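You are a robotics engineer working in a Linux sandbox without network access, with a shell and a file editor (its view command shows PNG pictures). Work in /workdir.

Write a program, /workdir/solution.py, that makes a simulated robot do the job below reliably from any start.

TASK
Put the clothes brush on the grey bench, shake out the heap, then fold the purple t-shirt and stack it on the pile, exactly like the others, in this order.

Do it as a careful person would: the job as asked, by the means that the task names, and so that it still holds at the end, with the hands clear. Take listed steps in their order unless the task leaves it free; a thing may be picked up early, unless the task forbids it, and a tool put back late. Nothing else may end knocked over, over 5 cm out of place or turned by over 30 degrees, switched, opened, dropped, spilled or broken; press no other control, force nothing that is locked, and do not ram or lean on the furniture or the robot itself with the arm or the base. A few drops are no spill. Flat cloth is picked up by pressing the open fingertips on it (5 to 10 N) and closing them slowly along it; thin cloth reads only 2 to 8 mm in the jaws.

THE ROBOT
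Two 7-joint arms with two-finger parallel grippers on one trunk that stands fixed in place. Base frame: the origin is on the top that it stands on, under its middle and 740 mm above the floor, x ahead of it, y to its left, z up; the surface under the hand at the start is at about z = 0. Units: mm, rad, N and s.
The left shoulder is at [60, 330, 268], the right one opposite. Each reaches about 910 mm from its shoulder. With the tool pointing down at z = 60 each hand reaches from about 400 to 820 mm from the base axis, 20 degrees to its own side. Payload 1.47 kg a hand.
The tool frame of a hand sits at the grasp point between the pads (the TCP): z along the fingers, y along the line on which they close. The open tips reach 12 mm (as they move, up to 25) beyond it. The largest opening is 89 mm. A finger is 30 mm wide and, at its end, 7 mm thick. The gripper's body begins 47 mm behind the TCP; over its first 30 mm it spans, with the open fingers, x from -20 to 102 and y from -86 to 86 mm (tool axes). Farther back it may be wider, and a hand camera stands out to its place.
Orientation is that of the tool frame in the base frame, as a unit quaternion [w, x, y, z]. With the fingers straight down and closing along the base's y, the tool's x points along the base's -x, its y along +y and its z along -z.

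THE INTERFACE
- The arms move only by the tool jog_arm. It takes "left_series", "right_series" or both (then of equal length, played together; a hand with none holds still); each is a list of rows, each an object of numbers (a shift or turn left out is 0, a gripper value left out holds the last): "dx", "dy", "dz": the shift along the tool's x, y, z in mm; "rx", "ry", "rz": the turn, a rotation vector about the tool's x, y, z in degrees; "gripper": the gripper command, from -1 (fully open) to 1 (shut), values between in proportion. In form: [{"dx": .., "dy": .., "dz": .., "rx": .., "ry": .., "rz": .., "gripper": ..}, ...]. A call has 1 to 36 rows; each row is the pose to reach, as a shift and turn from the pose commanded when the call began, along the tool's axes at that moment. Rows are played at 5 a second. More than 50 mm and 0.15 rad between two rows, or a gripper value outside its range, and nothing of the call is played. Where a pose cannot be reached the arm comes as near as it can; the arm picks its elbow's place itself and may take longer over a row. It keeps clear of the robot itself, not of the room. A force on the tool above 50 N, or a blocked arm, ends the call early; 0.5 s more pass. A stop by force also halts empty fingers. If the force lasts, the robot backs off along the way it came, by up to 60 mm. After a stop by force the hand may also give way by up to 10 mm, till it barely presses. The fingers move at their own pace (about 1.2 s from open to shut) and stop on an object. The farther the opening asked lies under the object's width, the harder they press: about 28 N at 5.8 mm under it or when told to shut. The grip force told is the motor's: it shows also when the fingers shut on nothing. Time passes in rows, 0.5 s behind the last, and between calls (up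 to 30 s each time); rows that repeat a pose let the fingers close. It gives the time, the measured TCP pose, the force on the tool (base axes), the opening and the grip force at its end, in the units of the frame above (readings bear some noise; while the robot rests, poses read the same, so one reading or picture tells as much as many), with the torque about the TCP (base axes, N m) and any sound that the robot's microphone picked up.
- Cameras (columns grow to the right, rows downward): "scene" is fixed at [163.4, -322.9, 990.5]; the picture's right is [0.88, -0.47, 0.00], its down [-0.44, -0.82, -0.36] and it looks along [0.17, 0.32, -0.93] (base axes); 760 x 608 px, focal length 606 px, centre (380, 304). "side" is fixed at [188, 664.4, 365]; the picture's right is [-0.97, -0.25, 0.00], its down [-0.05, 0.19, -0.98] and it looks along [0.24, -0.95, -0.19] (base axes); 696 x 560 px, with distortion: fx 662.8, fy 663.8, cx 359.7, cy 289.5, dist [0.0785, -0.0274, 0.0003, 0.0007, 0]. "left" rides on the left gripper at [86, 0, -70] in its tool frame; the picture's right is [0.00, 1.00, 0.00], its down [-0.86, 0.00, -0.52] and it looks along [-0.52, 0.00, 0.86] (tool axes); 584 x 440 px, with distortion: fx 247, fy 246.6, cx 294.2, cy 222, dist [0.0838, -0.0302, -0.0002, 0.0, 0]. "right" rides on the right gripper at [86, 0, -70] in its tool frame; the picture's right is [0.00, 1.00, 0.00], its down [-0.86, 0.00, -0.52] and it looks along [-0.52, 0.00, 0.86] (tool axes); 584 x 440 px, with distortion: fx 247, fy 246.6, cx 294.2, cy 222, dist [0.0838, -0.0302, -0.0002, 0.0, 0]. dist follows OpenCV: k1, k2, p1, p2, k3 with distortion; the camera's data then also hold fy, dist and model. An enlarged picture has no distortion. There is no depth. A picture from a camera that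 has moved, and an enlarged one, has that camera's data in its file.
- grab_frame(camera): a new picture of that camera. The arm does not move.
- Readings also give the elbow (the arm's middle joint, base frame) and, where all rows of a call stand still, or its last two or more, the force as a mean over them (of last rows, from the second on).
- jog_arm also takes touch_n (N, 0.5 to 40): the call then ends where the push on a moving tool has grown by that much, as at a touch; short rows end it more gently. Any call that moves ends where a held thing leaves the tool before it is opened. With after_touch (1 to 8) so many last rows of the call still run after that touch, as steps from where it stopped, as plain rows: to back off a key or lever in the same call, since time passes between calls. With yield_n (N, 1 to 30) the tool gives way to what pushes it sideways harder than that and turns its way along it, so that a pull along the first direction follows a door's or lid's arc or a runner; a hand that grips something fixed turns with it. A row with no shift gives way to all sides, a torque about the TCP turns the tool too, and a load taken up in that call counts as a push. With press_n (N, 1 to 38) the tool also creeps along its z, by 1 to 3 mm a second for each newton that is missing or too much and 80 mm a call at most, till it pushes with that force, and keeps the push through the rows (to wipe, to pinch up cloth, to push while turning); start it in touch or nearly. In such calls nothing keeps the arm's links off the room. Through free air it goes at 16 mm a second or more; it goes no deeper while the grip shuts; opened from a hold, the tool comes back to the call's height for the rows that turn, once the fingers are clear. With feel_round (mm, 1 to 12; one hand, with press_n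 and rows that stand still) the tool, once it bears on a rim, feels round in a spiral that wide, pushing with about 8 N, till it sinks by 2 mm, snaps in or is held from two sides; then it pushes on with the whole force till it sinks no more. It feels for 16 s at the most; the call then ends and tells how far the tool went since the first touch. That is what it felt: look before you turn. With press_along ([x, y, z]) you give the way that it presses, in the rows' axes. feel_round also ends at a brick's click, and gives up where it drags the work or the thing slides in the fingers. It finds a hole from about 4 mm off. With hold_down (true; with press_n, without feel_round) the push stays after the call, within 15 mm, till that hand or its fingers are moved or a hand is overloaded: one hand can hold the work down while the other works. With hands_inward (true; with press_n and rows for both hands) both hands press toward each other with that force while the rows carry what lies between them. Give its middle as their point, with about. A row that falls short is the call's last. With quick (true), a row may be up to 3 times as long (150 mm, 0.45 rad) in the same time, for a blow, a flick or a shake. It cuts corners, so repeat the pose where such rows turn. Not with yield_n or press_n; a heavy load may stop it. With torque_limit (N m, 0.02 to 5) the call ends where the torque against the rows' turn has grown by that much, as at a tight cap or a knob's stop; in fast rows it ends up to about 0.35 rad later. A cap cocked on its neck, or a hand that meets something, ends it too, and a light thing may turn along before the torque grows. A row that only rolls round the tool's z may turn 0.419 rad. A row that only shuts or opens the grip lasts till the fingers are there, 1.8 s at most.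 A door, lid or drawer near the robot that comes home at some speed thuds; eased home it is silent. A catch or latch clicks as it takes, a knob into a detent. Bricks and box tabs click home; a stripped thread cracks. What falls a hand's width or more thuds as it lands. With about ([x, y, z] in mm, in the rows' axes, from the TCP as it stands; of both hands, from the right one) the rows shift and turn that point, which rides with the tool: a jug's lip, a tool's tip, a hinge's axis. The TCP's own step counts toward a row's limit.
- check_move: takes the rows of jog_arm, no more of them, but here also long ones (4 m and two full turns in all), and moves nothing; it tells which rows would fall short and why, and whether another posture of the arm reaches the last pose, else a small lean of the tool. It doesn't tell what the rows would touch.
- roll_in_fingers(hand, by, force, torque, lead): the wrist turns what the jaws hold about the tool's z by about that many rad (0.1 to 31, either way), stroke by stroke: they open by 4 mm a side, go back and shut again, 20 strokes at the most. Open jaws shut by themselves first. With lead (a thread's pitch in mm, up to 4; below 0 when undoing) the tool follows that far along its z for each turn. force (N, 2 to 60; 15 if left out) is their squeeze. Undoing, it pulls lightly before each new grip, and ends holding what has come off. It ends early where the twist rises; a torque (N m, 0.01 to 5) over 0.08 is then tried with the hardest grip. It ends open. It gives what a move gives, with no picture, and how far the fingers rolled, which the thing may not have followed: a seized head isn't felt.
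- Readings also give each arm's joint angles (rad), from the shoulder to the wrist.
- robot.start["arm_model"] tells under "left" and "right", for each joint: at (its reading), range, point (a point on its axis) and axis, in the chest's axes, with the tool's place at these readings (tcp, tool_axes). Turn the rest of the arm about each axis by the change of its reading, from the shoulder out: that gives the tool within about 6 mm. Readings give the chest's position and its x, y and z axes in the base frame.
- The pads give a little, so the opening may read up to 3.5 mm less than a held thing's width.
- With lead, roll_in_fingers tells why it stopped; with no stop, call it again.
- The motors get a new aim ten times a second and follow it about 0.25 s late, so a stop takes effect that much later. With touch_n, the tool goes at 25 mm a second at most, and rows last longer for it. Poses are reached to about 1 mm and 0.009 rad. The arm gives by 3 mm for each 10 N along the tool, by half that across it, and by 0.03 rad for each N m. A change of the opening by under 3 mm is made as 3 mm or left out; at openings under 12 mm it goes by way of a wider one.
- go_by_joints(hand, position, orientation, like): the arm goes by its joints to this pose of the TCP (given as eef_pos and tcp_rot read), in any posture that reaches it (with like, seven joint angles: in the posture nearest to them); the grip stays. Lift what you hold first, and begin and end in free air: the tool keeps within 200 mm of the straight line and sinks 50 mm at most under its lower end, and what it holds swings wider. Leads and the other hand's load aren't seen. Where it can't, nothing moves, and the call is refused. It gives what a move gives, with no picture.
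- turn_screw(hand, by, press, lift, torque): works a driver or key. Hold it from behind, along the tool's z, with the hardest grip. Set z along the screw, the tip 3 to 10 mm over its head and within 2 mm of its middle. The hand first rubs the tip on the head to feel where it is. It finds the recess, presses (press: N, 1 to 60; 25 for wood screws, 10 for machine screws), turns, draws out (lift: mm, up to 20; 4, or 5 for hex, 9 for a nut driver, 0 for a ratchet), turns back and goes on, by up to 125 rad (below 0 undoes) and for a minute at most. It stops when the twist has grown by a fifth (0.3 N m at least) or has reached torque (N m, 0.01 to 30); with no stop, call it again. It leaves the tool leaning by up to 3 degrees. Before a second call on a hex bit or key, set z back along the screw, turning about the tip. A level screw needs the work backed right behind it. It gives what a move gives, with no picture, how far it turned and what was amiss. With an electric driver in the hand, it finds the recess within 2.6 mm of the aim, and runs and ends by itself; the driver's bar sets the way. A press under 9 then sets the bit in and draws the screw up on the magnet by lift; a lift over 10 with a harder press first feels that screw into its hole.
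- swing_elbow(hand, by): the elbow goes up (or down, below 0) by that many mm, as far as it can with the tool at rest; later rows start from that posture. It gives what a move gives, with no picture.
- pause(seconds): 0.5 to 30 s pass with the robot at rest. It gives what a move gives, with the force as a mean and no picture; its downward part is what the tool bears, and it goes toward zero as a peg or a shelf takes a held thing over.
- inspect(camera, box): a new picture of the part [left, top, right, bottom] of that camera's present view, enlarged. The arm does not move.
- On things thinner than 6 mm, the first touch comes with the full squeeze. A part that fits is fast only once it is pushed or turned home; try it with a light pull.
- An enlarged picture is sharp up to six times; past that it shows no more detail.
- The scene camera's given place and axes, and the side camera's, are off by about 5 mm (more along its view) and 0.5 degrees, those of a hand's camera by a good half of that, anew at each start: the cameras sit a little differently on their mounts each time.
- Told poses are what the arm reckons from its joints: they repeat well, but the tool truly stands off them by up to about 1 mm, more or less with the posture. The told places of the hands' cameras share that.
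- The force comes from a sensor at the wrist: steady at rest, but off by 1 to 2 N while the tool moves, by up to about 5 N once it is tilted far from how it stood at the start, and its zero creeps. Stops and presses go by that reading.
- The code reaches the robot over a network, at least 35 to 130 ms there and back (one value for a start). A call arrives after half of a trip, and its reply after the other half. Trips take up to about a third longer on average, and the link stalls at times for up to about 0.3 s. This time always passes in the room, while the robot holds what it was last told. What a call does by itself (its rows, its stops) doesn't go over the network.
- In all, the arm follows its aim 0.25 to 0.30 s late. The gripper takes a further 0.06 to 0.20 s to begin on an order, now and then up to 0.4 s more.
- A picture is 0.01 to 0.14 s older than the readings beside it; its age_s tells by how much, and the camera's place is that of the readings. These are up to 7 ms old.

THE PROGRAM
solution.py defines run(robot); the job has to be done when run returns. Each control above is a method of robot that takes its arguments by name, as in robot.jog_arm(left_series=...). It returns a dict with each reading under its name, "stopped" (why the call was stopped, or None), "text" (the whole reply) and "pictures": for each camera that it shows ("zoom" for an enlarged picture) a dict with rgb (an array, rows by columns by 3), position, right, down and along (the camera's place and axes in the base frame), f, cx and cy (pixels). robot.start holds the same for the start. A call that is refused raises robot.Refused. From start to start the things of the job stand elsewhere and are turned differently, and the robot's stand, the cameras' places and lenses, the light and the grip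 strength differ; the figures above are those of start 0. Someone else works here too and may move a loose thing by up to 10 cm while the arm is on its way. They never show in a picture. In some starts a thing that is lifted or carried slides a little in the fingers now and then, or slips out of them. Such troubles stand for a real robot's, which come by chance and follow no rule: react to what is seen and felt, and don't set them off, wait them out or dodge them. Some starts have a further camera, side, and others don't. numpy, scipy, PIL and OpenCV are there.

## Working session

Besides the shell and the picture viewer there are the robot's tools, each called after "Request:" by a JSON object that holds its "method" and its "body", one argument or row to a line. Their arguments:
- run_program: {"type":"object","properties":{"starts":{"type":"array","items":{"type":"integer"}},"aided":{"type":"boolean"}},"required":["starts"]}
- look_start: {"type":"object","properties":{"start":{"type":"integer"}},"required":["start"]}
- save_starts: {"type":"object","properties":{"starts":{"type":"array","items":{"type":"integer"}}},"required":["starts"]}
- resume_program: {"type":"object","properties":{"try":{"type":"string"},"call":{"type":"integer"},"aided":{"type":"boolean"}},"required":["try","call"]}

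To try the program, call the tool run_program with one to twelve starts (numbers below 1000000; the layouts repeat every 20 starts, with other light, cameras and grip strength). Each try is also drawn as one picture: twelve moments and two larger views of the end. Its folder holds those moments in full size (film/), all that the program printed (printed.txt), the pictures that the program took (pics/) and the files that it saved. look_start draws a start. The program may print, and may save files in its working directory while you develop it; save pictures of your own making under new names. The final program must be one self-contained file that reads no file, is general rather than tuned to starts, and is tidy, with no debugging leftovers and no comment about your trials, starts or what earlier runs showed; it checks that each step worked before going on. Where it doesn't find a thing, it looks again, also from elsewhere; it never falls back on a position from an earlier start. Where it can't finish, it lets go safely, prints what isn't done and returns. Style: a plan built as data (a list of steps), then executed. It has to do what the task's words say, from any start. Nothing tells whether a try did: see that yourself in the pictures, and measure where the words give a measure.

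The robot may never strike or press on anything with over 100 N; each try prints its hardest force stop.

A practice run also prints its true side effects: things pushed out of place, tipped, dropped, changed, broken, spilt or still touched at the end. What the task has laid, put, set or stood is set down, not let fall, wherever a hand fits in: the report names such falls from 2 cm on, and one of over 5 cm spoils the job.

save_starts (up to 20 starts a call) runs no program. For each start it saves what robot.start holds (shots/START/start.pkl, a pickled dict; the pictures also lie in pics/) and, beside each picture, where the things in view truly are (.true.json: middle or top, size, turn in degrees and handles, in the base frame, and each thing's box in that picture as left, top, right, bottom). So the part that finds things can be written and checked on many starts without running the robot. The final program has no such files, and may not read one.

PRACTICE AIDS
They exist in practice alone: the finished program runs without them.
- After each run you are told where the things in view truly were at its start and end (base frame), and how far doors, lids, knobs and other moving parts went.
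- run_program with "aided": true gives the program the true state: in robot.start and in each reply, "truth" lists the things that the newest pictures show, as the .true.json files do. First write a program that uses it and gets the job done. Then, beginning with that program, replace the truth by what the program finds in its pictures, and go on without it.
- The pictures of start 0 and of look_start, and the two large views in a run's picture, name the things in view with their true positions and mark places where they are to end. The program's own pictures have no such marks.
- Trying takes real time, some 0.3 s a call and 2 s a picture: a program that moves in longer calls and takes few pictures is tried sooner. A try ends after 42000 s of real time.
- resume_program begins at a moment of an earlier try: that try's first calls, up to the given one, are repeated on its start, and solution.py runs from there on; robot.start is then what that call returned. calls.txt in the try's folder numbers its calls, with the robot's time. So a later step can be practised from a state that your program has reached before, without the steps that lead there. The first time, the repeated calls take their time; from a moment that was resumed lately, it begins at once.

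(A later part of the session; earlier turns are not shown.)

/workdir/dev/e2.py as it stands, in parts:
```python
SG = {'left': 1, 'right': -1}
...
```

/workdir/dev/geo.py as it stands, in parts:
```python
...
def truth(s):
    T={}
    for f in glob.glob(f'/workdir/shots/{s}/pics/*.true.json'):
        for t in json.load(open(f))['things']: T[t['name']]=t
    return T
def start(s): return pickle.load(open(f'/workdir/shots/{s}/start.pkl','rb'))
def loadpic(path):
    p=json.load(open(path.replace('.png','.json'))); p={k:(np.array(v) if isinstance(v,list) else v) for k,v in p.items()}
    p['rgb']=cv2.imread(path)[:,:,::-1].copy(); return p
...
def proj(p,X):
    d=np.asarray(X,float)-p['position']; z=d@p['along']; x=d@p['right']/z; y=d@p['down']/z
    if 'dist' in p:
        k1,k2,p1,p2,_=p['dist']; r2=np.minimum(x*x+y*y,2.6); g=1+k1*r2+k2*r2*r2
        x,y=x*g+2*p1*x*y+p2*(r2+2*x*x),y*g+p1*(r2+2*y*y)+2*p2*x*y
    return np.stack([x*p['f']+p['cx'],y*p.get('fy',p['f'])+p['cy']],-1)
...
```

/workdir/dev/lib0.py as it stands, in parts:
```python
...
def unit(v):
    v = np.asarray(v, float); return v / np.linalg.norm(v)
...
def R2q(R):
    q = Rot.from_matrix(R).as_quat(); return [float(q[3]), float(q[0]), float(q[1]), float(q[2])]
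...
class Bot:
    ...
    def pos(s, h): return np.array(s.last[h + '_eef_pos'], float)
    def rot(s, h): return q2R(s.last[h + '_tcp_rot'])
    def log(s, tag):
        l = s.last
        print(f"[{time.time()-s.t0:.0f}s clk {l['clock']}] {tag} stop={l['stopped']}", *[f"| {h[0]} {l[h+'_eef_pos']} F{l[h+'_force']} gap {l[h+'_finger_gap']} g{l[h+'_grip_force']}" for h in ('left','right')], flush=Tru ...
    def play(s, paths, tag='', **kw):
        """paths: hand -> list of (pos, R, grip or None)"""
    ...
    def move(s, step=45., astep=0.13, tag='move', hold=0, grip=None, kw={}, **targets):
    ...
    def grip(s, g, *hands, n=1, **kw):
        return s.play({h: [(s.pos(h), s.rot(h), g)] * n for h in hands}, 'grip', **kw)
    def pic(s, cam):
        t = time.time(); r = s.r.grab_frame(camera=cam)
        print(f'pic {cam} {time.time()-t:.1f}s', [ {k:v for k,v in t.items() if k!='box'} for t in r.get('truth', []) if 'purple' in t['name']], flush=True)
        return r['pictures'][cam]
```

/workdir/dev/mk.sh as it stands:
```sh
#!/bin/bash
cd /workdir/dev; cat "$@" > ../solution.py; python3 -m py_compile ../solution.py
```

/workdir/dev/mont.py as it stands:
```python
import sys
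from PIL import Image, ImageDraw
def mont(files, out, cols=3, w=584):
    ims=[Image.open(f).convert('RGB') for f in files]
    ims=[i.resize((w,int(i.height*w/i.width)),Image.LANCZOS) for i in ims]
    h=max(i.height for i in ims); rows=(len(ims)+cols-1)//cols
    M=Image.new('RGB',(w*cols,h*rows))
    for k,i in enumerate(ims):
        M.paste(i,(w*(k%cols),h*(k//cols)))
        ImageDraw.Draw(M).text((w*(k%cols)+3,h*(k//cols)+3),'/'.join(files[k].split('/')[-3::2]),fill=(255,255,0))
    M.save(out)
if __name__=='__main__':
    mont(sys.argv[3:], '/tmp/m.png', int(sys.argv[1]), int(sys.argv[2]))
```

View /tmp/m.png

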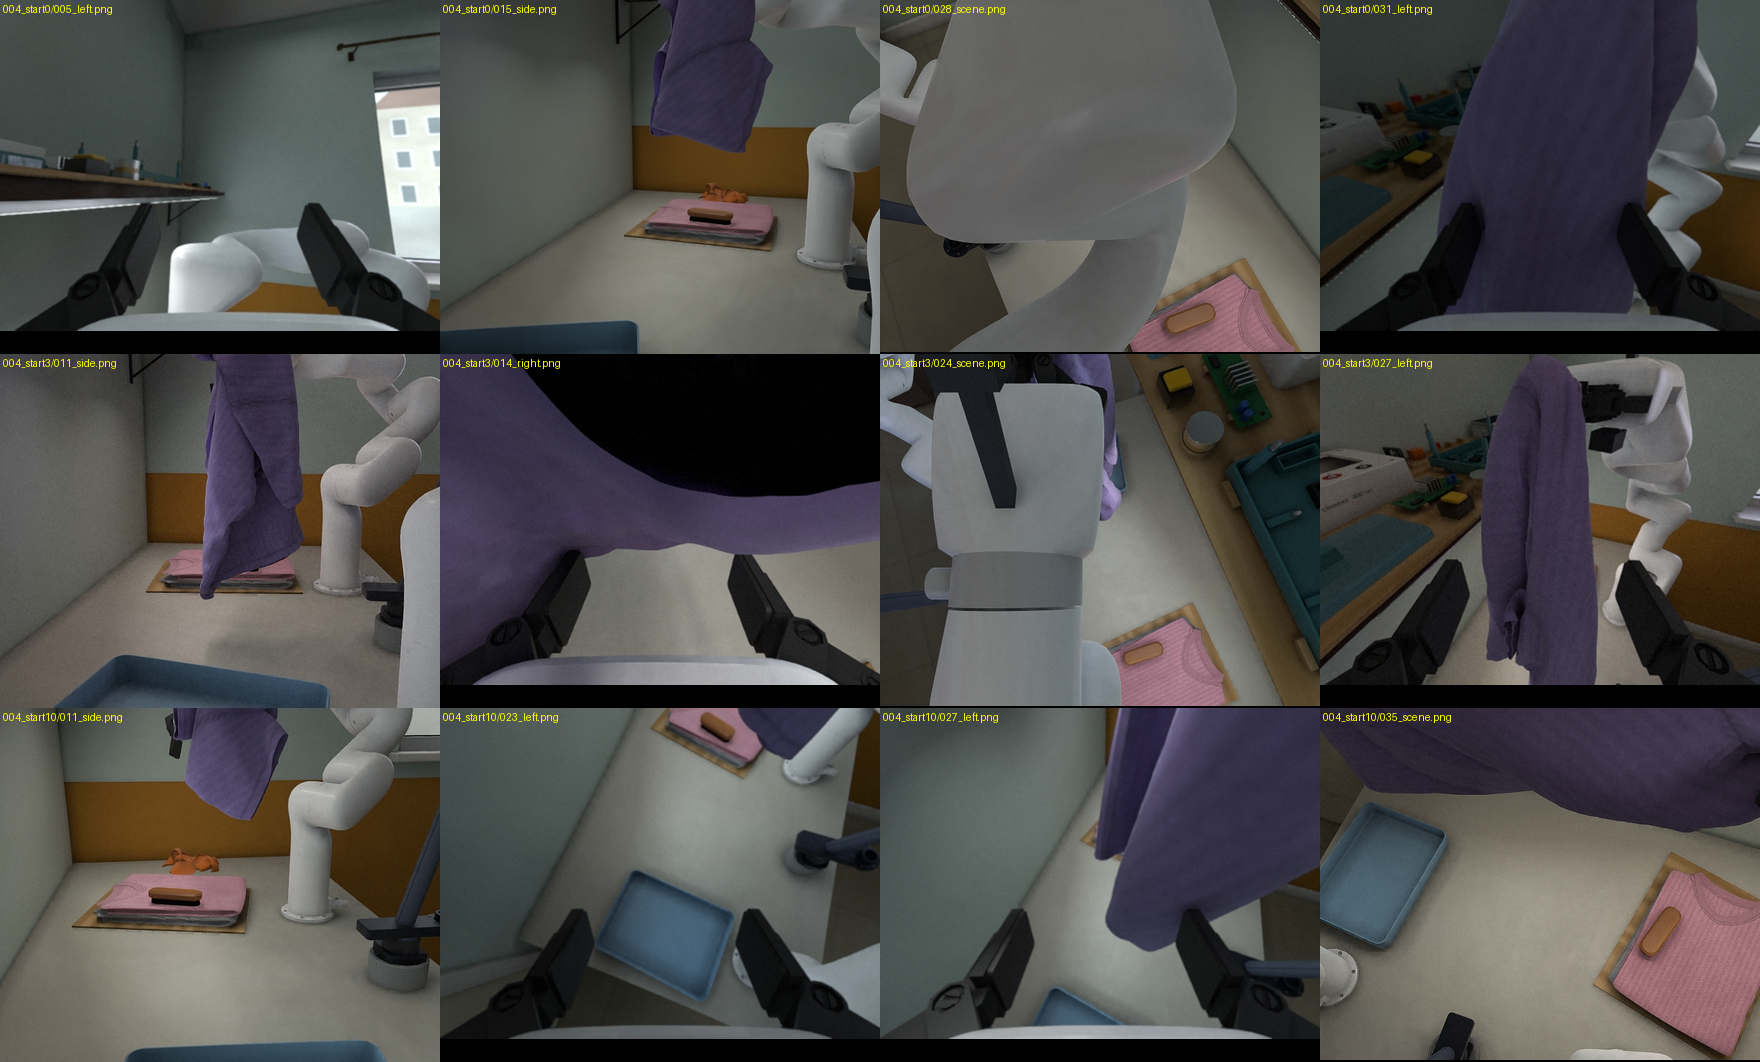

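Request:
{"method": "run_program", "body": {
  "starts": [0,3,4],
  "aided": true
}}

```text
start 0: the program ran to its end; ended at 15 s after 32 calls; force stops 0; side effects: none; picture: runs/005_start0/film.png
truly, at the start (base frame, mm): clothes brush middle [345.0, -422.0, 59.0], turned -9.0 degrees; grey bench top [345.0, -253.0, 0.0], turned -90.0 degrees; purple t-shirt middle [337.0, -20.0, 44.0], its own corners (two of the hem, then the upper outer ends) [[243.0, -28.0, 3.0], [347.0, -2.0, 2.0], [256.0, -145.0, 12.0], [268.0, 39.0, 1.0]], the middle of its top edge [446.0, -52.0, 4.0], 12% lying open; laundry tray middle [478.0, 282.0, 25.0], turned -161.0 degrees; folded pink t-shirt middle [363.0, -523.0, 34.0], turned -92.0 degrees; folded grey t-shirt middle [379.0, -522.0, 14.0], turned -95.0 degrees; shirt board middle [369.0, -519.0, 3.0], turned -93.0 degrees
truly, at the end (base frame, mm): clothes brush middle [345.0, -422.0, 59.0], turned -9.0 degrees; grey bench top [345.0, -253.0, 0.0], turned -90.0 degrees; purple t-shirt middle [337.0, -20.0, 44.0], its own corners (two of the hem, then the upper outer ends) [[243.0, -28.0, 3.0], [347.0, -2.0, 2.0], [256.0, -145.0, 12.0], [268.0, 39.0, 1.0]], the middle of its top edge [446.0, -52.0, 4.0], 12% lying open; laundry tray middle [478.0, 282.0, 25.0], turned -161.0 degrees; orange cloth middle [357.0, -827.0, 20.0], its own corners [[300.0, -777.0, 1.0], [266.0, -842.0, 8.0], [453.0, -858.0, 1.0], [405.0, -735.0, 1.0]], 23% lying open; folded pink t-shirt middle [363.0, -523.0, 34.0], turned -92.0 degrees; folded grey t-shirt middle [379.0, -522.0, 14.0], turned -95.0 degrees; shirt board middle [369.0, -519.0, 3.0], turned -93.0 degrees

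start 3: the program ran to its end; ended at 66 s after 35 calls; force stops 0; side effects: none; picture: runs/005_start3/film.png
truly, at the start (base frame, mm): clothes brush middle [324.0, -326.0, 59.0], turned -2.0 degrees; grey bench top [295.0, -153.0, 0.0], turned -90.0 degrees; purple t-shirt middle [302.0, 59.0, 54.0], its own corners (two of the hem, then the upper outer ends) [[384.0, 20.0, 2.0], [360.0, 38.0, 2.0], [390.0, 107.0, 26.0], [379.0, 100.0, 1.0]], the middle of its top edge [273.0, 68.0, 87.0], 10% lying open; laundry tray middle [343.0, 330.0, 25.0], turned 168.0 degrees; folded pink t-shirt middle [354.0, -423.0, 34.0], turned -85.0 degrees; folded grey t-shirt middle [369.0, -413.0, 14.0], turned -88.0 degrees; shirt board middle [360.0, -419.0, 3.0], turned -86.0 degrees
truly, at the end (base frame, mm): clothes brush middle [324.0, -326.0, 59.0], turned -2.0 degrees; grey bench top [295.0, -153.0, 0.0], turned -90.0 degrees; purple t-shirt middle [302.0, 59.0, 54.0], its own corners (two of the hem, then the upper outer ends) [[384.0, 20.0, 2.0], [360.0, 38.0, 2.0], [390.0, 107.0, 26.0], [379.0, 100.0, 1.0]], the middle of its top edge [273.0, 68.0, 87.0], 10% lying open; folded pink t-shirt middle [354.0, -423.0, 34.0], turned -85.0 degrees; folded grey t-shirt middle [369.0, -413.0, 14.0], turned -88.0 degrees; shirt board middle [360.0, -419.0, 3.0], turned -86.0 degrees
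truly, parts that move: light switch rocker turns from -7 (shut) to 7 (open) degrees: -7 at the start, -7 to -7 on the way, -7 at the end

start 4: the program ran to its end; ended at 45 s after 25 calls; force stops 1, the hardest at 73 N; side effects: none; picture: runs/005_start4/film.png
truly, at the start (base frame, mm): clothes brush middle [336.0, 6.0, 59.0], turned 4.0 degrees; grey bench top [295.0, 147.0, 0.0], turned -90.0 degrees; purple t-shirt middle [287.0, 356.0, 54.0], its own corners (two of the hem, then the upper outer ends) [[205.0, 394.0, 2.0], [230.0, 377.0, 2.0], [199.0, 307.0, 26.0], [211.0, 314.0, 1.0]], the middle of its top edge [317.0, 346.0, 87.0], 10% lying open; folded pink t-shirt middle [376.0, -88.0, 34.0], turned -79.0 degrees; laundry tray middle [181.0, 650.0, 25.0], turned -156.0 degrees; folded grey t-shirt middle [389.0, -74.0, 14.0], turned -81.0 degrees; shirt board middle [382.0, -83.0, 3.0], turned -80.0 degrees
truly, at the end (base frame, mm): clothes brush middle [514.0, -413.0, 15.0], turned 4.0 degrees; grey bench top [295.0, 147.0, 0.0], turned -90.0 degrees; purple t-shirt middle [287.0, 356.0, 54.0], its own corners (two of the hem, then the upper outer ends) [[205.0, 394.0, 2.0], [230.0, 377.0, 2.0], [199.0, 307.0, 26.0], [211.0, 314.0, 1.0]], the middle of its top edge [317.0, 346.0, 87.0], 10% lying open; laundry tray middle [183.0, 647.0, 25.0], turned -156.0 degrees; orange cloth middle [307.0, -427.0, 20.0], its own corners [[250.0, -377.0, 1.0], [216.0, -442.0, 8.0], [403.0, -458.0, 1.0], [355.0, -335.0, 1.0]], 23% lying open
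```

```bash
cd /workdir; cut -c1-520 runs/005_start0/log.txt | head -14; cut -c1-130 runs/005_start3/log.txt; cut -c1-200 runs/005_start4/log.txt
```

```text
[4s clk 3.7] joints stop=None | l [400.1, 330.2, 349.5] F[-0.2, 0.0, -0.2] gap 88.8 g0.1 | r [370.3, -276.4, 337.3] F[0.0, 0.1, 0.0] gap 88.8 g0.0
[8s clk 7.3] joints stop=None | l [400.2, 330.1, 349.5] F[-0.1, 0.0, -0.2] gap 88.8 g0.1 | r [399.9, -329.5, 349.7] F[0.4, 0.3, 0.0] gap 88.8 g0.1
[12s clk 10.5] move stop=None | l [400.2, 330.1, 349.5] F[-0.2, -0.1, -0.1] gap 88.8 g0.1 | r [252.0, -700.4, 350.1] F[0.4, 0.1, -0.1] gap 88.8 g0.1
{'stopped': None, 'text': 'every row is in reach', 'every row is in reach': '', 'truth': [{'name': 'clothes brush', 'centre': [345.0, -422.0, 59.0], 'size': [126.0, 42.0, 30.0], 'yaw': -9.0, 'tilt': 0, 'foot_top_z': [44.0, 74.0]}, {'name': 'grey bench', 'top': [345.0, -253.0, 0.0], 'size': [1380.0, 780.0], 'yaw': -90.0}, {'name': 'purple t-shirt', 'centre': [337.0, -20.0, 44.0], 'corners': [[247.0, 51.0, 3.0], [271.0, -165.0, 7.0], [445.0, -91.0, 10.0], [400.0, 55.0, 62.0]], 'top_z': 144.0, 'own_corners': [[243.0, 
{'stopped': None, 'text': 'left hand would fall short: row 2 (row 2: joint 4 at its end (1 is at the shoulder); short by 139.0 mm and 0.0 rad; no clear posture reaches the last pose from here)', 'left hand would fall short': 'row 2 (row 2: joint 4 at its end (1 is at the shoulder); short by 139.0 mm and 0.0 rad; no clear posture reaches the last pose from here)', 'truth': [{'name': 'clothes brush', 'centre': [345.0, -422.0, 59.0], 'size': [126.0, 42.0, 30.0], 'yaw': -9.0, 'tilt': 0, 'foot_top_z': [44.0, 74.0]}, {'n
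HD 0 y -450 left hand would fall short: row 1, 2, 3, 4, 5, 6, 7, 8, 9, 10, 11, 12, 13, 14, 15, 16, 17 (row 1: the arm is stretched; short by 207.0 mm and 0.0 rad; no clear posture reaches the last pose from here)
HD 0 y -300 left hand would fall short: row 1, 2, 3, 4, 13, 14, 15, 16, 17 (row 1: the arm is stretched; short by 51.0 mm and 0.0 rad; no clear posture reaches the last pose from here)
HD 0 y -150 every row is in reach
HD 0 y 0 left hand would fall short: row 17 (row 17: the arm would meet the robot's body; short by 25.0 mm and 0.0 rad; no clear posture reaches the last pose from here; it does with the tool turned by [0.0, 0.262, 0.0] rad about the base axes)
HD 0 y 100 every row is in reach
HD 0 y 200 left hand would fall short: row 13, 14, 15, 16, 17 (row 13: the arm would meet the robot's body; short by 18.0 mm and 0.0 rad; no clear posture reaches the last pose from here; it does with the tool turned by [0.524, 0.0, 0.0] rad about the base axes)
HD 0 y 330 left hand would fall short: row 11, 12, 13, 14, 15, 16, 17 (row 11: joint 4 at its end (1 is at the shoulder); short by 10.0 mm and 0.0 rad; no clear posture reaches the last pose from here)
HD 0 y 450 left hand would fall short: row 13, 14, 15, 16, 17 (row 13: joint 4 at its end (1 is at the shoulder); short by 20.0 mm and 0.0 rad; no clear posture reaches the last pose from here; it does with the tool turned by [-0.367, -0.367, 0.0] rad about the base axes)
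HD 0 y 600 every row is in reach
[5s clk 3.5] joints stop=None | l [400.1, 329.8, 350.3] F[0.1, -0.2, -0.1] gap 88.8 g0.2 | r [430.4, -169.5, 300.0] F[0.0, 0.0, -0
[9s clk 7.1] joints stop=None | l [400.0, 329.6, 350.1] F[0.0, -0.2, 0.0] gap 88.8 g0.1 | r [400.3, -330.5, 349.5] F[0.4, 0.3, 0.0
[13s clk 10.3] move stop=None | l [539.7, 61.6, 32.6] F[0.0, -0.1, -0.1] gap 88.8 g0.1 | r [400.3, -330.6, 349.6] F[0.3, 0.4, 0.0]
[17s clk 13.5] move stop=stopped in row 13 (left hand): the force on the tool changed by as much as was asked; the commanded pose 
[18s clk 14.5] gap 89 stop=None | l [540.3, 60.4, 12.0] F[0.3, -0.1, 0.4] gap 88.8 g0.0 | r [400.3, -330.5, 349.6] F[0.2, 0.1, 0.2
[20s clk 15.9] move stop=None | l [540.3, 60.2, 33.9] F[0.2, -0.2, 0.0] gap 74.8 g0.1 | r [400.3, -330.5, 349.6] F[0.3, 0.1, 0.0] 
[24s clk 18.8] move stop=stopped in row 11 (left hand): the force on the tool changed by as much as was asked; the commanded pose 
[25s clk 19.9] gap 75 stop=None | l [540.3, 59.8, 16.9] F[0.3, 0.4, 0.5] gap 74.8 g0.0 | r [400.3, -330.5, 349.6] F[0.2, 0.2, 0.2]
[27s clk 21.3] move stop=None | l [539.2, 60.0, 33.5] F[0.1, -0.2, 0.1] gap 60.0 g0.0 | r [400.3, -330.5, 349.6] F[0.2, 0.4, 0.2] 
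[30s clk 23.7] move stop=stopped in row 9 (left hand): the force on the tool changed by as much as was asked; the commanded pose n
[32s clk 24.8] gap 60 stop=None | l [539.5, 59.8, 20.6] F[-0.1, 0.3, 0.6] gap 60.0 g0.1 | r [400.3, -330.5, 349.6] F[0.3, 0.2, 0.1
[34s clk 26.2] move stop=None | l [540.3, 60.3, 33.7] F[0.0, 0.0, 0.1] gap 44.8 g0.0 | r [400.3, -330.4, 349.6] F[0.1, 0.2, -0.1] 
[36s clk 28.2] move stop=stopped in row 7 (left hand): the force on the tool changed by as much as was asked; the commanded pose n
[38s clk 29.3] gap 45 stop=None | l [540.7, 60.2, 23.1] F[0.0, 0.0, 0.0] gap 44.8 g0.0 | r [400.3, -330.5, 349.6] F[0.4, 0.4, 0.1]
[40s clk 30.7] move stop=None | l [539.1, 59.7, 34.4] F[0.0, 0.0, 0.0] gap 30.0 g0.1 | r [400.3, -330.5, 349.6] F[0.2, 0.0, 0.2] g
[42s clk 32.7] move stop=stopped in row 7 (left hand): the force on the tool changed by as much as was asked; the commanded pose n
[44s clk 33.8] gap 30 stop=None | l [539.5, 59.7, 24.6] F[0.1, 0.1, 0.5] gap 30.0 g0.0 | r [400.3, -330.5, 349.6] F[0.2, 0.2, 0.2]
[45s clk 35.1] move stop=None | l [540.2, 60.4, 33.5] F[0.0, 0.1, 0.1] gap 14.8 g0.0 | r [400.3, -330.5, 349.6] F[0.3, 0.2, 0.2] g
[48s clk 37.0] move stop=stopped in row 7 (left hand): the force on the tool changed by as much as was asked; the commanded pose n
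[50s clk 38.1] gap 15 stop=None | l [540.4, 60.1, 24.7] F[-0.2, -0.2, 0.2] gap 14.8 g0.0 | r [400.3, -330.5, 349.6] F[0.3, 0.2, 0.
[52s clk 39.5] move stop=None | l [539.9, 60.1, 34.1] F[-0.1, 0.0, -0.1] gap 0.0 g23.1 | r [400.3, -330.5, 349.6] F[0.4, 0.2, 0.2]
[55s clk 41.6] move stop=stopped in row 7 (left hand): the force on the tool changed by as much as was asked; the commanded pose n
[56s clk 42.6] gap 0 stop=None | l [540.2, 59.9, 24.2] F[0.2, 0.3, 0.5] gap 0.0 g22.7 | r [400.3, -330.5, 349.6] F[0.3, 0.1, 0.1] 
[59s clk 44.1] move stop=None | l [539.8, 60.3, 33.9] F[0.3, 0.0, 0.1] gap 60.4 g0.0 | r [400.3, -330.5, 349.6] F[0.4, 0.2, 0.1] g
[60s clk 44.9] move stop=None | l [539.9, 60.0, 22.9] F[-0.3, 0.2, 0.1] gap 60.4 g0.0 | r [400.3, -330.5, 349.6] F[0.4, 0.3, 0.2] 
[67s clk 49.7] pinch stop=None | l [539.6, 59.9, 24.2] F[-0.9, 0.9, 5.6] gap 0.0 g0.4 | r [400.3, -330.5, 349.6] F[0.4, 0.2, 0.0] 
clock: 49.7
left_eef_pos: [539.6, 59.9, 24.2]
left_tcp_rot: [0.0, 1.0, 0.0, 0.002]
left_force: [-0.9, 0.9, 5.6]
left_mean force: [-0.73, 0.84, 6.24]
left_torque: [0.03, 0.12, -0.02]
left_finger_gap: 0.0
left_grip_force: 0.4
left_joint angles: [0.328, 0.565, 0.197, 1.908, -0.173, 0.681, 0.63]
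left_el
[69s clk 51.1] move stop=None | l [540.0, 59.6, 31.8] F[0.3, -0.4, 0.2] gap 81.6 g0.1 | r [400.3, -330.5, 349.6] F[0.2, 0.1, 0.3] 
[70s clk 51.9] move stop=None | l [540.8, 60.4, 16.1] F[0.2, 0.0, 0.1] gap 88.8 g0.2 | r [400.3, -330.5, 349.6] F[0.1, 0.2, 0.2] g
[77s clk 56.0] pinch stop=stopped in row 6 (left hand): the held thing left the tool; the commanded pose is now the measured one |
clock: 56.0
left_eef_pos: [541.7, 60.6, 22.1]
left_tcp_rot: [0.0, 1.0, 0.002, 0.0]
left_force: [0.1, -0.1, 0.2]
left_mean force: [-0.93, 0.45, 7.24]
left_torque: [0.01, 0.03, 0.0]
left_finger_gap: 53.2
left_grip_force: 0.0
left_joint angles: [0.328, 0.574, 0.195, 1.899, -0.169, 0.684, 0.627]
left_el
[82s clk 59.4] move stop=None | l [400.6, 329.7, 350.3] F[0.3, 0.1, -0.1] gap 53.2 g0.1 | r [400.3, -330.5, 349.6] F[0.5, 0.1, 0.2
pic left ([[384.0, 20.0, 2.0], [360.0, 38.0, 2.0], [390.0, 107.0, 26.0], [379.0, 100.0, 1.0]], [273.0, 68.0, 87.0], 0.1)
[88s clk 63.8] move stop=None | l [298.9, 330.3, 549.9] F[1.7, 1.1, 0.0] gap 53.2 g0.0 | r [400.3, -330.5, 349.6] F[0.4, 0.1, 0.1]
pic left ([[384.0, 20.0, 2.0], [360.0, 38.0, 2.0], [390.0, 107.0, 26.0], [379.0, 100.0, 1.0]], [273.0, 68.0, 87.0], 0.1)
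[91s clk 65.7] move stop=None | l [230.3, 330.1, 750.9] F[1.5, 0.8, 0.4] gap 53.2 g0.1 | r [400.3, -330.6, 349.6] F[0.4, 0.2, 0.1]
pic left ([[384.0, 20.0, 2.0], [360.0, 38.0, 2.0], [390.0, 107.0, 26.0], [379.0, 100.0, 1.0]], [273.0, 68.0, 87.0], 0.1)
[4s clk 3.6] joints stop=None | l [400.2, 329.7, 349.5] F[0.1, 0.1, -0.1] gap 88.8 g0.0 | r [318.7, 32.9, 392.3] F[0.0, 0.1, 0.0] gap 88.8 g0.0
[8s clk 7.0] joints stop=None | l [400.2, 329.7, 349.6] F[0.0, -0.1, -0.1] gap 88.8 g0.1 | r [399.7, -330.2, 350.2] F[-0.3, -0.1, 0.5] gap 88.8 g0.0
[11s clk 9.4] move stop=None | l [400.2, 329.7, 349.6] F[0.1, 0.0, 0.0] gap 88.8 g0.0 | r [334.4, 7.1, 200.3] F[-0.1, 0.1, 0.2] gap 74.8 g0.0
pic right ([[205.0, 394.0, 2.0], [230.0, 377.0, 2.0], [199.0, 307.0, 26.0], [211.0, 314.0, 1.0]], [317.0, 346.0, 87.0], 0.1)
[14s clk 11.3] move stop=None | l [400.2, 329.7, 349.6] F[0.1, 0.1, -0.1] gap 88.8 g0.1 | r [336.9, 6.4, 71.9] F[-0.2, 0.3, 0.0] gap 74.8 g0.0
[19s clk 13.4] grip stop=None | l [400.2, 329.7, 349.6] F[0.1, 0.0, -0.1] gap 88.8 g0.0 | r [336.7, 6.2, 71.9] F[-0.5, -0.1, 0.2] gap 41.6 g27.0
[21s clk 14.5] move stop=None | l [400.3, 329.7, 349.6] F[0.0, 0.0, -0.1] gap 88.8 g0.1 | r [336.1, 5.6, 130.3] F[0.1, -0.1, -0.3] gap 41.6 g27.4
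[27s clk 17.4] move stop=None | l [400.2, 329.7, 349.6] F[0.0, 0.0, 0.1] gap 88.8 g0.0 | r [514.1, -413.7, 129.5] F[0.0, 0.0, -0.6] gap 41.6 g27.1
[29s clk 18.6] move stop=None | l [400.2, 329.8, 349.6] F[0.1, 0.1, 0.0] gap 88.8 g0.1 | r [515.6, -412.9, 35.8] F[0.2, 0.2, -0.5] gap 41.6 g27.2
[33s clk 20.6] move stop=stopped in row 6 (right hand): the force on the tool changed by as much as was asked; the commanded pose now lies on the row's line, as far along as the tool got | l [400.2, 3
[35s clk 22.1] grip stop=None | l [400.2, 329.7, 349.6] F[0.1, 0.0, 0.0] gap 88.8 g0.1 | r [515.1, -412.8, 27.9] F[0.1, 0.0, 0.5] gap 69.6 g0.1
[37s clk 24.0] move stop=None | l [400.2, 329.7, 349.6] F[0.1, 0.0, 0.0] gap 88.8 g0.2 | r [514.9, -413.6, 278.3] F[0.0, 0.0, 0.0] gap 69.6 g0.0
pic right ([[205.0, 394.0, 2.0], [230.0, 377.0, 2.0], [199.0, 307.0, 26.0], [211.0, 314.0, 1.0]], [317.0, 346.0, 87.0], 0.1)
[40s clk 25.9] move stop=stopped in row 6 (right hand): the force on the tool passed its limit at 73 N (the readings are from after the stop); the commanded pose is now the measured one | l [400.6, 32
[45s clk 29.8] move stop=None | l [136.7, 750.6, 279.5] F[0.1, 0.0, 0.0] gap 45.6 g0.1 | r [405.0, -496.6, 310.8] F[-0.2, 1.8, 0.6] gap 62.8 g0.0
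pic left ([[205.0, 394.0, 2.0], [230.0, 377.0, 2.0], [199.0, 307.0, 26.0], [211.0, 314.0, 1.0]], [317.0, 346.0, 87.0], 0.1)
[49s clk 32.0] move stop=None | l [135.5, 750.5, 38.0] F[0.0, 0.0, -0.2] gap 45.6 g0.0 | r [405.2, -496.6, 310.8] F[0.2, 1.8, 0.6] gap 62.8 g0.1
[54s clk 34.6] grip stop=None | l [135.2, 750.9, 38.1] F[0.8, -0.2, 0.2] gap 2.8 g25.6 | r [405.1, -496.6, 310.8] F[0.5, 1.8, 0.5] gap 62.8 g0.0
[59s clk 36.9] move stop=None | l [136.6, 750.6, 230.1] F[0.2, 0.1, -2.7] gap 2.8 g25.3 | r [405.0, -496.6, 310.9] F[-0.2, 1.7, 0.8] gap 62.8 g0.0
[0.25, 0.14, -0.01]
pic side ([[205.0, 394.0, 2.0], [230.0, 377.0, 2.0], [199.0, 307.0, 26.0], [211.0, 314.0, 1.0]], [317.0, 346.0, 87.0], 0.1)
pic left ([[205.0, 394.0, 2.0], [230.0, 377.0, 2.0], [199.0, 307.0, 26.0], [211.0, 314.0, 1.0]], [317.0, 346.0, 87.0], 0.1)
[66s clk 39.4] move stop=None | l [136.8, 748.7, 49.5] F[0.0, 0.3, -2.4] gap 2.8 g25.3 | r [405.1, -496.6, 310.8] F[0.3, 1.7, 0.7] gap 62.8 g0.0
[71s clk 41.7] move stop=stopped in row 8 (left hand): the force on the tool changed by as much as was asked; the commanded pose now lies on the row's line, as far along as the tool got | l [136.5, 75
[76s clk 43.2] grip stop=None | l [136.2, 750.1, 37.7] F[0.0, 0.2, 0.1] gap 44.8 g0.1 | r [405.2, -496.6, 310.8] F[0.3, 0.1, 0.5] gap 62.8 g0.1
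[79s clk 44.9] move stop=None | l [136.8, 750.5, 230.0] F[-0.1, 0.1, -0.4] gap 44.8 g0.1 | r [405.2, -496.6, 310.9] F[0.1, 0.1, 0.2] gap 62.8 g0.1
```

```bash
cd /workdir/dev
cat > /tmp/a.py <<'E'
import sys; sys.path.insert(0,'/workdir/dev')
from geo import *
np.set_printoptions(precision=2,suppress=True,linewidth=170)
def chroma(rgb):
    f=cv2.GaussianBlur(rgb.astype(np.float32),(0,0),1.2)+3; L=np.log(f)
    return np.dstack([L[...,0]-L[...,1],L[...,2]-L[...,1]])
R={}
for s in range(20):
    st=start(s); T=truth(s)
    for cam in ('scene','left','right'):
        p=st['pictures'][cam]; c=chroma(p['rgb']); cx,cy=T['grey bench']['top'][:2]
        def at(X):
            u=proj(p,X).round().astype(int)
            if 3<u[0]<c.shape[1]-4 and 3<u[1]<(c.shape[0]-4 if cam=='scene' else 260): return np.median(c[u[1]-3:u[1]+4,u[0]-3:u[0]+4].reshape(-1,2),0)
        pts={'bench':[cx-20,cy+20,0],'purple':np.array(T['purple t-shirt']['centre'])+[0,0,50],'pink':np.array(T['folded pink t-shirt']['centre'])+[30,20,10],'brush':np.array(T['clothes brush']['centre'])+[0,0,15]}
        if 'laundry tray' in T: pts['tray']=np.array(T['laundry tray']['centre'])*[1,1,0]
        for k,X in pts.items():
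            v=at(X)
            if v is not None: R.setdefault((k,cam!='scene'),[]).append(v)
for k,v in sorted(R.items()): v=np.array(v); print(k,len(v),np.percentile(v[:,0],[0,10,50,90,100]),np.percentile(v[:,1],[0,10,50,90,100]))
E
python3 /tmp/a.py; cd ..; python3 dev/mont.py 3 584 runs/005_start3/pics/0[1-9]*_left.png runs/005_start4/pics/0*[1-9]_right.png runs/005_start4/pics/0*[1-9]_side.png
```

```text
('bench', False) 20 [-0.06 -0.03  0.01  0.04  0.06] [-0.11 -0.11 -0.08 -0.03  0.02]
('bench', True) 33 [-0.09 -0.02  0.02  0.07  0.16] [-0.12 -0.11 -0.08 -0.02  0.27]
('brush', False) 20 [0.27 0.28 0.33 0.37 0.38] [-0.42 -0.39 -0.3  -0.27 -0.22]
('brush', True) 19 [0.23 0.3  0.35 0.39 0.42] [-0.49 -0.44 -0.35 -0.29 -0.27]
('pink', False) 20 [-0.08 -0.    0.32  0.36  0.37] [-0.04 -0.02  0.07  0.12  0.13]
('pink', True) 20 [0.24 0.31 0.33 0.36 0.39] [0.05 0.06 0.08 0.11 0.12]
('purple', False) 20 [0.08 0.08 0.13 0.16 0.18] [0.28 0.31 0.35 0.39 0.4 ]
('purple', True) 32 [0.02 0.08 0.14 0.17 0.22] [0.29 0.33 0.37 0.41 0.48]
('tray', False) 17 [-0.3  -0.29 -0.26 -0.02  0.07] [-0.02  0.01  0.13  0.17  0.18]
('tray', True) 16 [-0.34 -0.32 -0.27 -0.22 -0.2 ] [0.09 0.1  0.14 0.18 0.19]
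```

View /tmp/m.png

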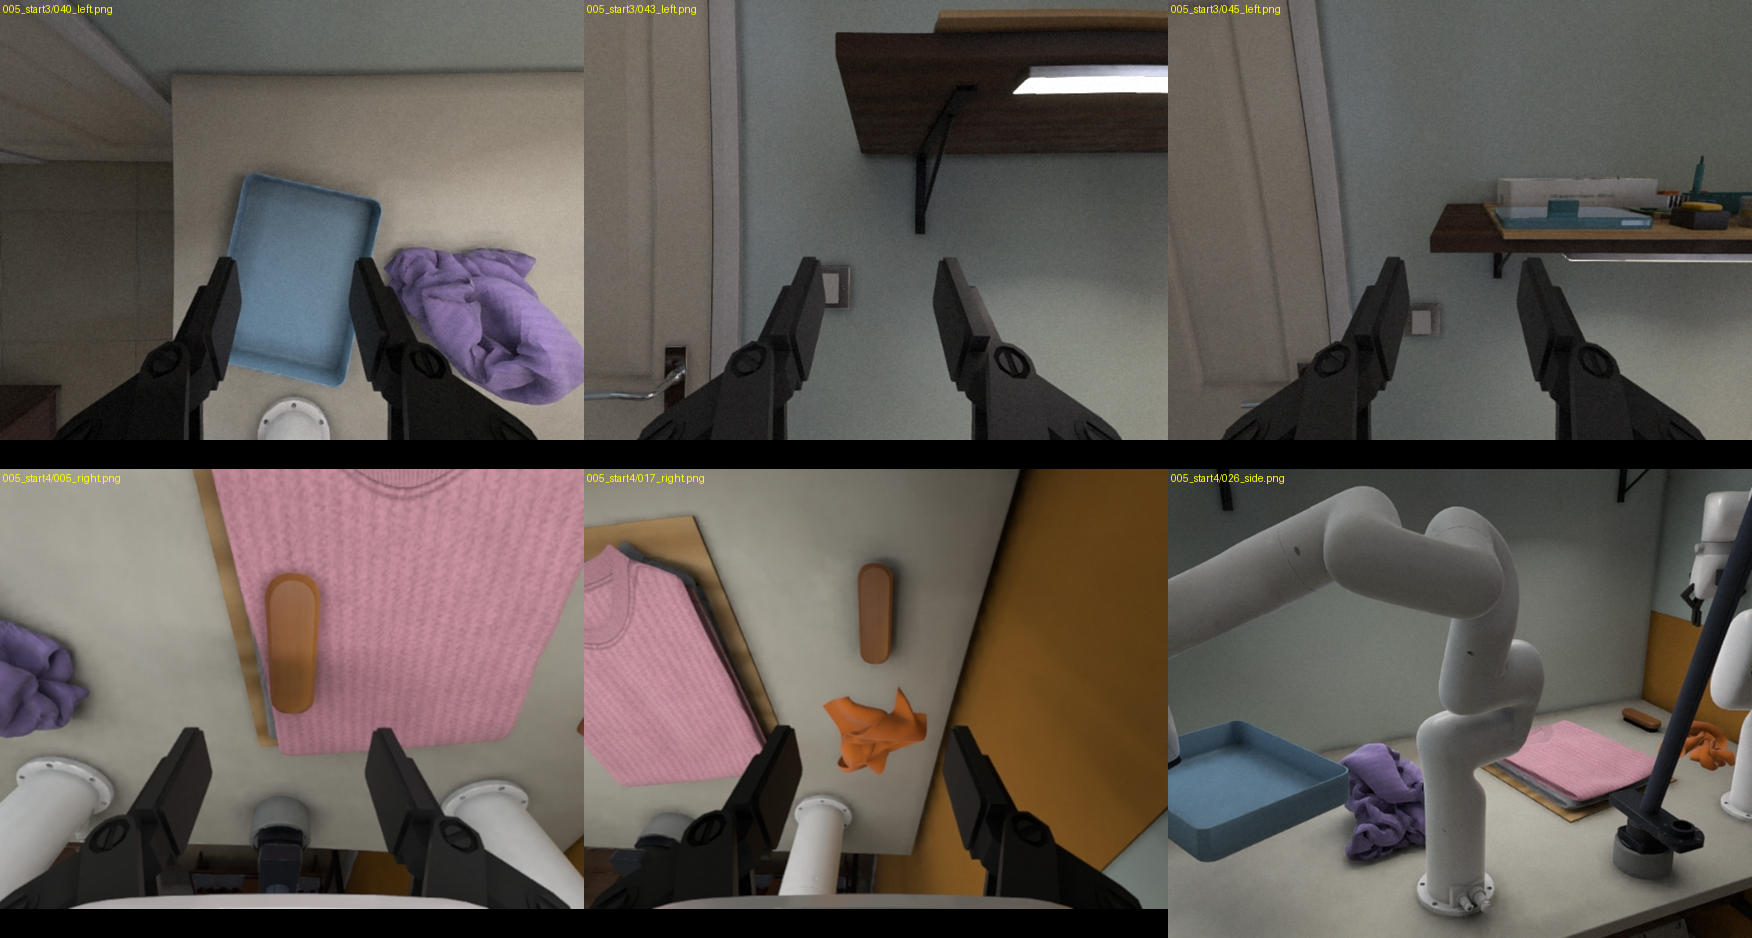

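```bash
cd /workdir/dev; cat > /tmp/a.py <<'E'
import sys; sys.path.insert(0,'/workdir/dev')
from geo import *
np.set_printoptions(precision=0,suppress=True)
A=loadpic('/workdir/runs/005_start3/pics/043_left.png');B=loadpic('/workdir/runs/005_start3/pics/045_left.png')
def tri(a,b):
    M=np.zeros((3,3));v=np.zeros(3)
    for p,u in((A,a),(B,b)):
        r=rays(p,u)[0];r/=np.linalg.norm(r);P=np.eye(3)-np.outer(r,r);M+=P;v+=P@p['position']
    return np.linalg.solve(M,v)-[295,-153,0]
print('shelf front-left bottom',tri((836-584,56),(1431-1168,252)),'top',tri((836-584,33),(1431-1168,236)),'board',tri((938-584,12),(1496-1168,229)),'bracket low',tri((920-584,233),(1497-1168,277)),'lamp',tri((1014-584,93),(1567-1168,260)),'switch',tri((832-584,287),(1422-1168,320)))
E
python3 /tmp/a.py
cat > e4.py <<'E'
def thing(r, name): return [t for t in r['truth'] if name in t['name']][0]
def ext(g): return float(np.interp(g, [0, 15, 30, 45, 60, 75, 89], [24.2, 24.7, 24.6, 23.1, 20.6, 16.9, 12.]))
def rays(p, uv):
    uv = np.asarray(uv, float).reshape(-1, 1, 2)
    K = np.array([[p['f'], 0, p['cx']], [0, p.get('fy', p['f']), p['cy']], [0, 0, 1.]])
    n = cv2.undistortPoints(uv, K, np.array(p.get('dist', np.zeros(5)), float))[:, 0]
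    return n[:, :1] * p['right'] + n[:, 1:] * p['down'] + p['along']
def purple(p, z=4.):
    L = np.log(cv2.GaussianBlur(p['rgb'].astype(np.float32), (0, 0), 1.0) + 3)
    r, bl = L[..., 0] - L[..., 1], L[..., 2] - L[..., 1]
    m = ((bl > 0.19) & (r > 0.0) & (bl > r + 0.04) & (L[..., 2] > 3.3)).astype(np.uint8)
    m = cv2.morphologyEx(m, cv2.MORPH_OPEN, np.ones((3, 3), np.uint8))
    n, lab, st, _ = cv2.connectedComponentsWithStats(m)
    if n < 2: return np.zeros((0, 2))
    k = 1 + np.argmax(st[1:, 4]); v, u = np.nonzero(lab == k)
    d = rays(p, np.c_[u, v][::2]); d = d[d[:, 2] < -0.15]
    return (p['position'] + d * ((z - p['position'][2]) / d[:, 2:]))[:, :2]
def tip_of(pts, d):
    d = unit(d); s = pts @ d; tip = pts[s > s.max() - 4].mean(0)
    near = pts[np.linalg.norm(pts - tip, axis=1) < 60]
    return tip, unit(near.mean(0) - tip)
def radial(h, p): return math.degrees(math.atan2(p[1] - SG[h] * 330, p[0] - 60))
def pick_heading(h, p, axis_deg):
    r = radial(h, p); return r + (axis_deg - r + 90) % 180 - 90
def run(robot):
    b = Bot(robot); S = robot.start
    style = {114: 'A', 104: 'B', 140: 'C', 145: 'A', 119: 'D', 77: 'B', 131: 'A', 250: 'B', 49: 'C', 266: 'D', 168: 'D', 169: 'D', 105: 'C'}[round(S['left_eef_pos'][1])]
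    log('style', style)
    cx, cy = thing(S, 'bench')['top'][:2]
    fast = dict(step=95., astep=0.25, kw=dict(quick=True))
    for h in ('left', 'right'):
        b.last = robot.go_by_joints(hand=h, position=[380., SG[h] * 330., 350.], orientation=R2q(tool(0)), like=[0, -0.2, 0, 1.9, 0, 1.4, 0]); b.log('joints')
    b.move(left=([380, 330, 350], tool(0, 25)), right=([380, -330, 350], tool(0, 25)))
    T = {t['name']: t for r in (S, robot.grab_frame(camera='left'), robot.grab_frame(camera='right')) for t in r['truth']}
    br, tr, pl, heap = T['clothes brush'], T['laundry tray'], T['folded pink t-shirt'], T['purple t-shirt']
    c = np.array(br['centre'])
    b.move(right=([c[0], c[1], 200], tool(br['yaw'])), grip=gap(75))
    b.move(right=[c[0], c[1], 72], step=30); b.grip(1, 'right')
    b.move(right=[c[0], c[1], 130], step=30)
    b.move(right=([cx + 230, cy - 560, 130], tool(0))); b.move(right=[cx + 230, cy - 560, 28.5], step=25)
    b.grip(gap(70), 'right'); b.move(right=b.pos('right') + [0, 0, 250])
    h = 'right'
    yaw = (tr['yaw'] + 90) % 180 - 90; a = math.radians(yaw); side = np.array([-math.sin(a), math.cos(a), 0]) * SG[h]
    g = np.array(tr['centre']) * [1, 1, 0] + side * 110
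    if np.hypot(g[0] - 60, g[1] + 330) > 690:
        h = 'left'; side = -side; g = g + side * 220; b.move(right=[300, cy - 520, 330])
    else: b.move(left=([200, 600, 350], tool(50)))
    b.move(**{h: (g + [0, 0, 280], tool(yaw))}, grip=gap(45))
    b.move(**{h: g + [0, 0, 38]}, step=35); b.grip(1, h)
    b.move(**{h: g + [0, 0, 270]}, step=35)
    yaw = pl['yaw'] + 90; a = math.radians(yaw); side = np.array([-math.sin(a), math.cos(a), 0]) * SG[h]
    g = np.array(pl['centre']) * [1, 1, 0] + side * 110 + [0, -40, 0]
    b.move(**{h: (g + [0, 0, 270], tool(yaw))}); b.move(**{h: g + [0, 0, 95]}, step=35)
    b.move(**{h: g + [0, 0, 70]}, step=3, kw=dict(touch_n=3.)); b.grip(gap(45), h); b.move(**{h: g + [0, 0, 260]})
    RR = ([300, max(cy - 350, -450), 330], tool(0, 20))
    b.move(right=RR, left=([330, 330, 330], tool(0)), grip=-1)

    def pinch(h, p, axis):
        g0 = {'A': 60, 'B': 60, 'C': 80, 'D': 45}[style]
        R = tool(pick_heading(h, p, math.degrees(math.atan2(axis[1], axis[0]))))
        b.move(**{h: ([*p, 75], R)}, grip=gap(g0), **fast)
        P = lambda g, c=0.8: np.array([*p, ext(g) + c])
        down_ = [(P(g0, c), R, gap(g0)) for c in (25, 10, 3)]
        n = math.ceil(g0 / 11)
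        if style == 'B':
            b.play({h: down_}, 'down')
            b.play({h: [(b.pos(h), R, gap(g0 * (1 - i / n))) for i in (0, 0, *range(1, n + 1), n)]}, 'pinch', press_n=6.)
        else:
            b.play({h: down_ + [(P(g0), R, gap(g0))] + [(P(g0 * (1 - max(0, i - .7) / n)), R, gap(g0 * (1 - i / n))) for i in range(1, n + 1)] + [(P(0, 1.5), R, 1.), (P(0, 2), R, 1.)]}, 'pinch')
        b.play({h: [(np.array([*p, z]), R, 1.) for z in (32, 45, 80)]}, 'lift')
        return b.last[h + '_finger_gap'] > 0.7
    def pick_tip(h, guess, d):
        for k in range(2):
            hd = radial(h, guess); u = np.array([math.cos(math.radians(hd)), math.sin(math.radians(hd))])
            q = guess - u * 90 + unit(d) * 30
            b.move(**{h: ([*q, 250], tool(hd, 15))}, grip=gap(75), **fast)
            tip, into = tip_of(purple(b.pic(h)), d); log('tip', tip.round(), into.round(2))
            if pinch(h, tip + into * (25 + 12 * k), into): return tip
            guess = tip
        raise SystemExit
    def hang(z, y, tilt):
        p = [min(cx - 10, 270), y, z]; R = tool(radial('left', p), tilt)
        b.move(left=([p[0], p[1], z * .55], tool(radial('left', p), tilt * .3)), **fast)
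        b.move(left=(p, R), **fast)
        b.play({'left': [(np.array(p) + [0, 0, dz], R, None) for dz in (-110, -110, 0, 0, 0)]}, 'shake', quick=True)
        b.pic('side'); return np.array(p)
    def line(h, pts, step=45., grip=None):
        path = []; p0, R0 = b.pos(h), b.rot(h)
        for p, R in pts:
            p = np.array(p, float); rv = Rot.from_matrix(R0.T @ R).as_rotvec(); n = math.ceil(max(np.linalg.norm(p - p0) / step, np.linalg.norm(rv) / .13))
            path += [(p0 + (p - p0) * i / n, R0 @ Rot.from_rotvec(rv * i / n).as_matrix(), grip) for i in range(1, n + 1)]; p0, R0 = p, R
        b.play({h: path}, 'line')
    c = heap['centre']; yt = max(cy + 90, -60); X = 330
    b.move(left=([c[0], c[1], 230], tool(-30)), **fast); b.move(left=[c[0], c[1], heap['top_z'] - 40], step=45)
    b.play({'left': [(b.pos('left') + [0, 0, .3 * i], b.rot('left'), gap(max(0, 89 - 14 * i))) for i in range(1, 10)]}, 'close')
    p = hang(700, yt - 30, 60)
    line('left', [([X, yt + 400, 220], tool(0, 15)), ([X, yt + 440, 70], tool(0))])
    b.grip(gap(70), 'left'); b.move(left=b.pos('left') + [0, 0, 200], **fast); b.pic('scene')
    guess = np.array([X - 30, yt + 150.])
    for cycle in range(3):
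        pick_tip('left', guess, [0, -1])
        p = hang(900, yt, 88)
        line('left', [([X, yt + 340, 540], tool(0, 45))])
        b.move(right=([280, yt - 130, 250], tool(50, 15)), grip=gap(75), **fast)
        pts = purple(b.pic('right')); b.pic('side')
        tip, into = tip_of(pts, [0, -1]); L = np.linalg.norm(tip - b.pos('left')[:2]) + 540; log('rope', L, tip)
        if L > 830 or cycle == 1: break
        b.move(right=RR, **fast)
        line('left', [([X, yt + 440, 250], tool(0, 15)), ([X, yt + 440, 70], tool(0))])
        b.grip(gap(70), 'left'); b.move(left=b.pos('left') + [0, 0, 200], **fast); guess = tip
    if not pinch('right', tip + into * 25, into): pick_tip('right', tip, [0, -1])
    yc = cy + 315; X0 = min(cx - 20, 260)
    def both(x, z, w, tilt, **kw): b.move(**{h: ([x, yc + SG[h] * w / 2, z], tool(0, tilt)) for h in SG}, **kw)
    def stretch(w0):
        both(X0, 620, w0, 50, **fast)
        b.move(**{h: b.pos(h) + [0, SG[h] * 120, 0] for h in SG}, step=5, kw=dict(touch_n=2.5))
        w = b.pos('left')[1] - b.pos('right')[1]; log('WIDTH', w); b.pic('scene'); b.pic('side'); return w
    w = stretch(min(L, 900) - 170)
    both(X0 - 40, 580, w - 15, 50); both(X0 + 280, 200, w - 15, 25)
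    r = robot.grab_frame(camera='scene'); C = np.array(thing(r, 'purple')['own_corners']); log(C.tolist()); b.pic('side')
    held = {h: int(np.argmin(np.linalg.norm(C - b.pos(h), axis=1))) for h in SG}; log('held', held)
    hs = [h for h in SG if held[h] >= 2]
    if len(hs) != 1: return
    h = hs[0]; s1 = C[5 - held[h]]
    b.move(**{h: ([X0 + 300, b.pos(h)[1] * .8 + yc * .2, 70], tool(0, 0))}); b.grip(gap(70), h); b.move(**{h: b.pos(h) + [0, 0, 200]}, **fast)
    pick_tip(h, s1[:2], [-1, 0])
    w = stretch(520)
    both(X0 - 60, 620, w - 10, 50); both(cx + 300, 130, w - 10, 20); both(cx + 335, 40, w - 10, 20); b.pic('scene'); b.pic('side')
    b.grip(gap(50), 'left', 'right')
    b.move(**{h: ([330, yc + SG[h] * 300, 380], tool(0, 25)) for h in SG}, grip=-1, **fast)
    for cam in ('scene', 'left', 'right', 'side'): b.pic(cam)
E
./mk.sh lib0.py e4.py
```

```text
shelf front-left bottom [108. 518. 720.] top [109. 518. 738.] board [101. 442. 747.] bracket low [404. 399. 558.] lamp [132. 358. 702.] switch [400. 580. 448.]
```

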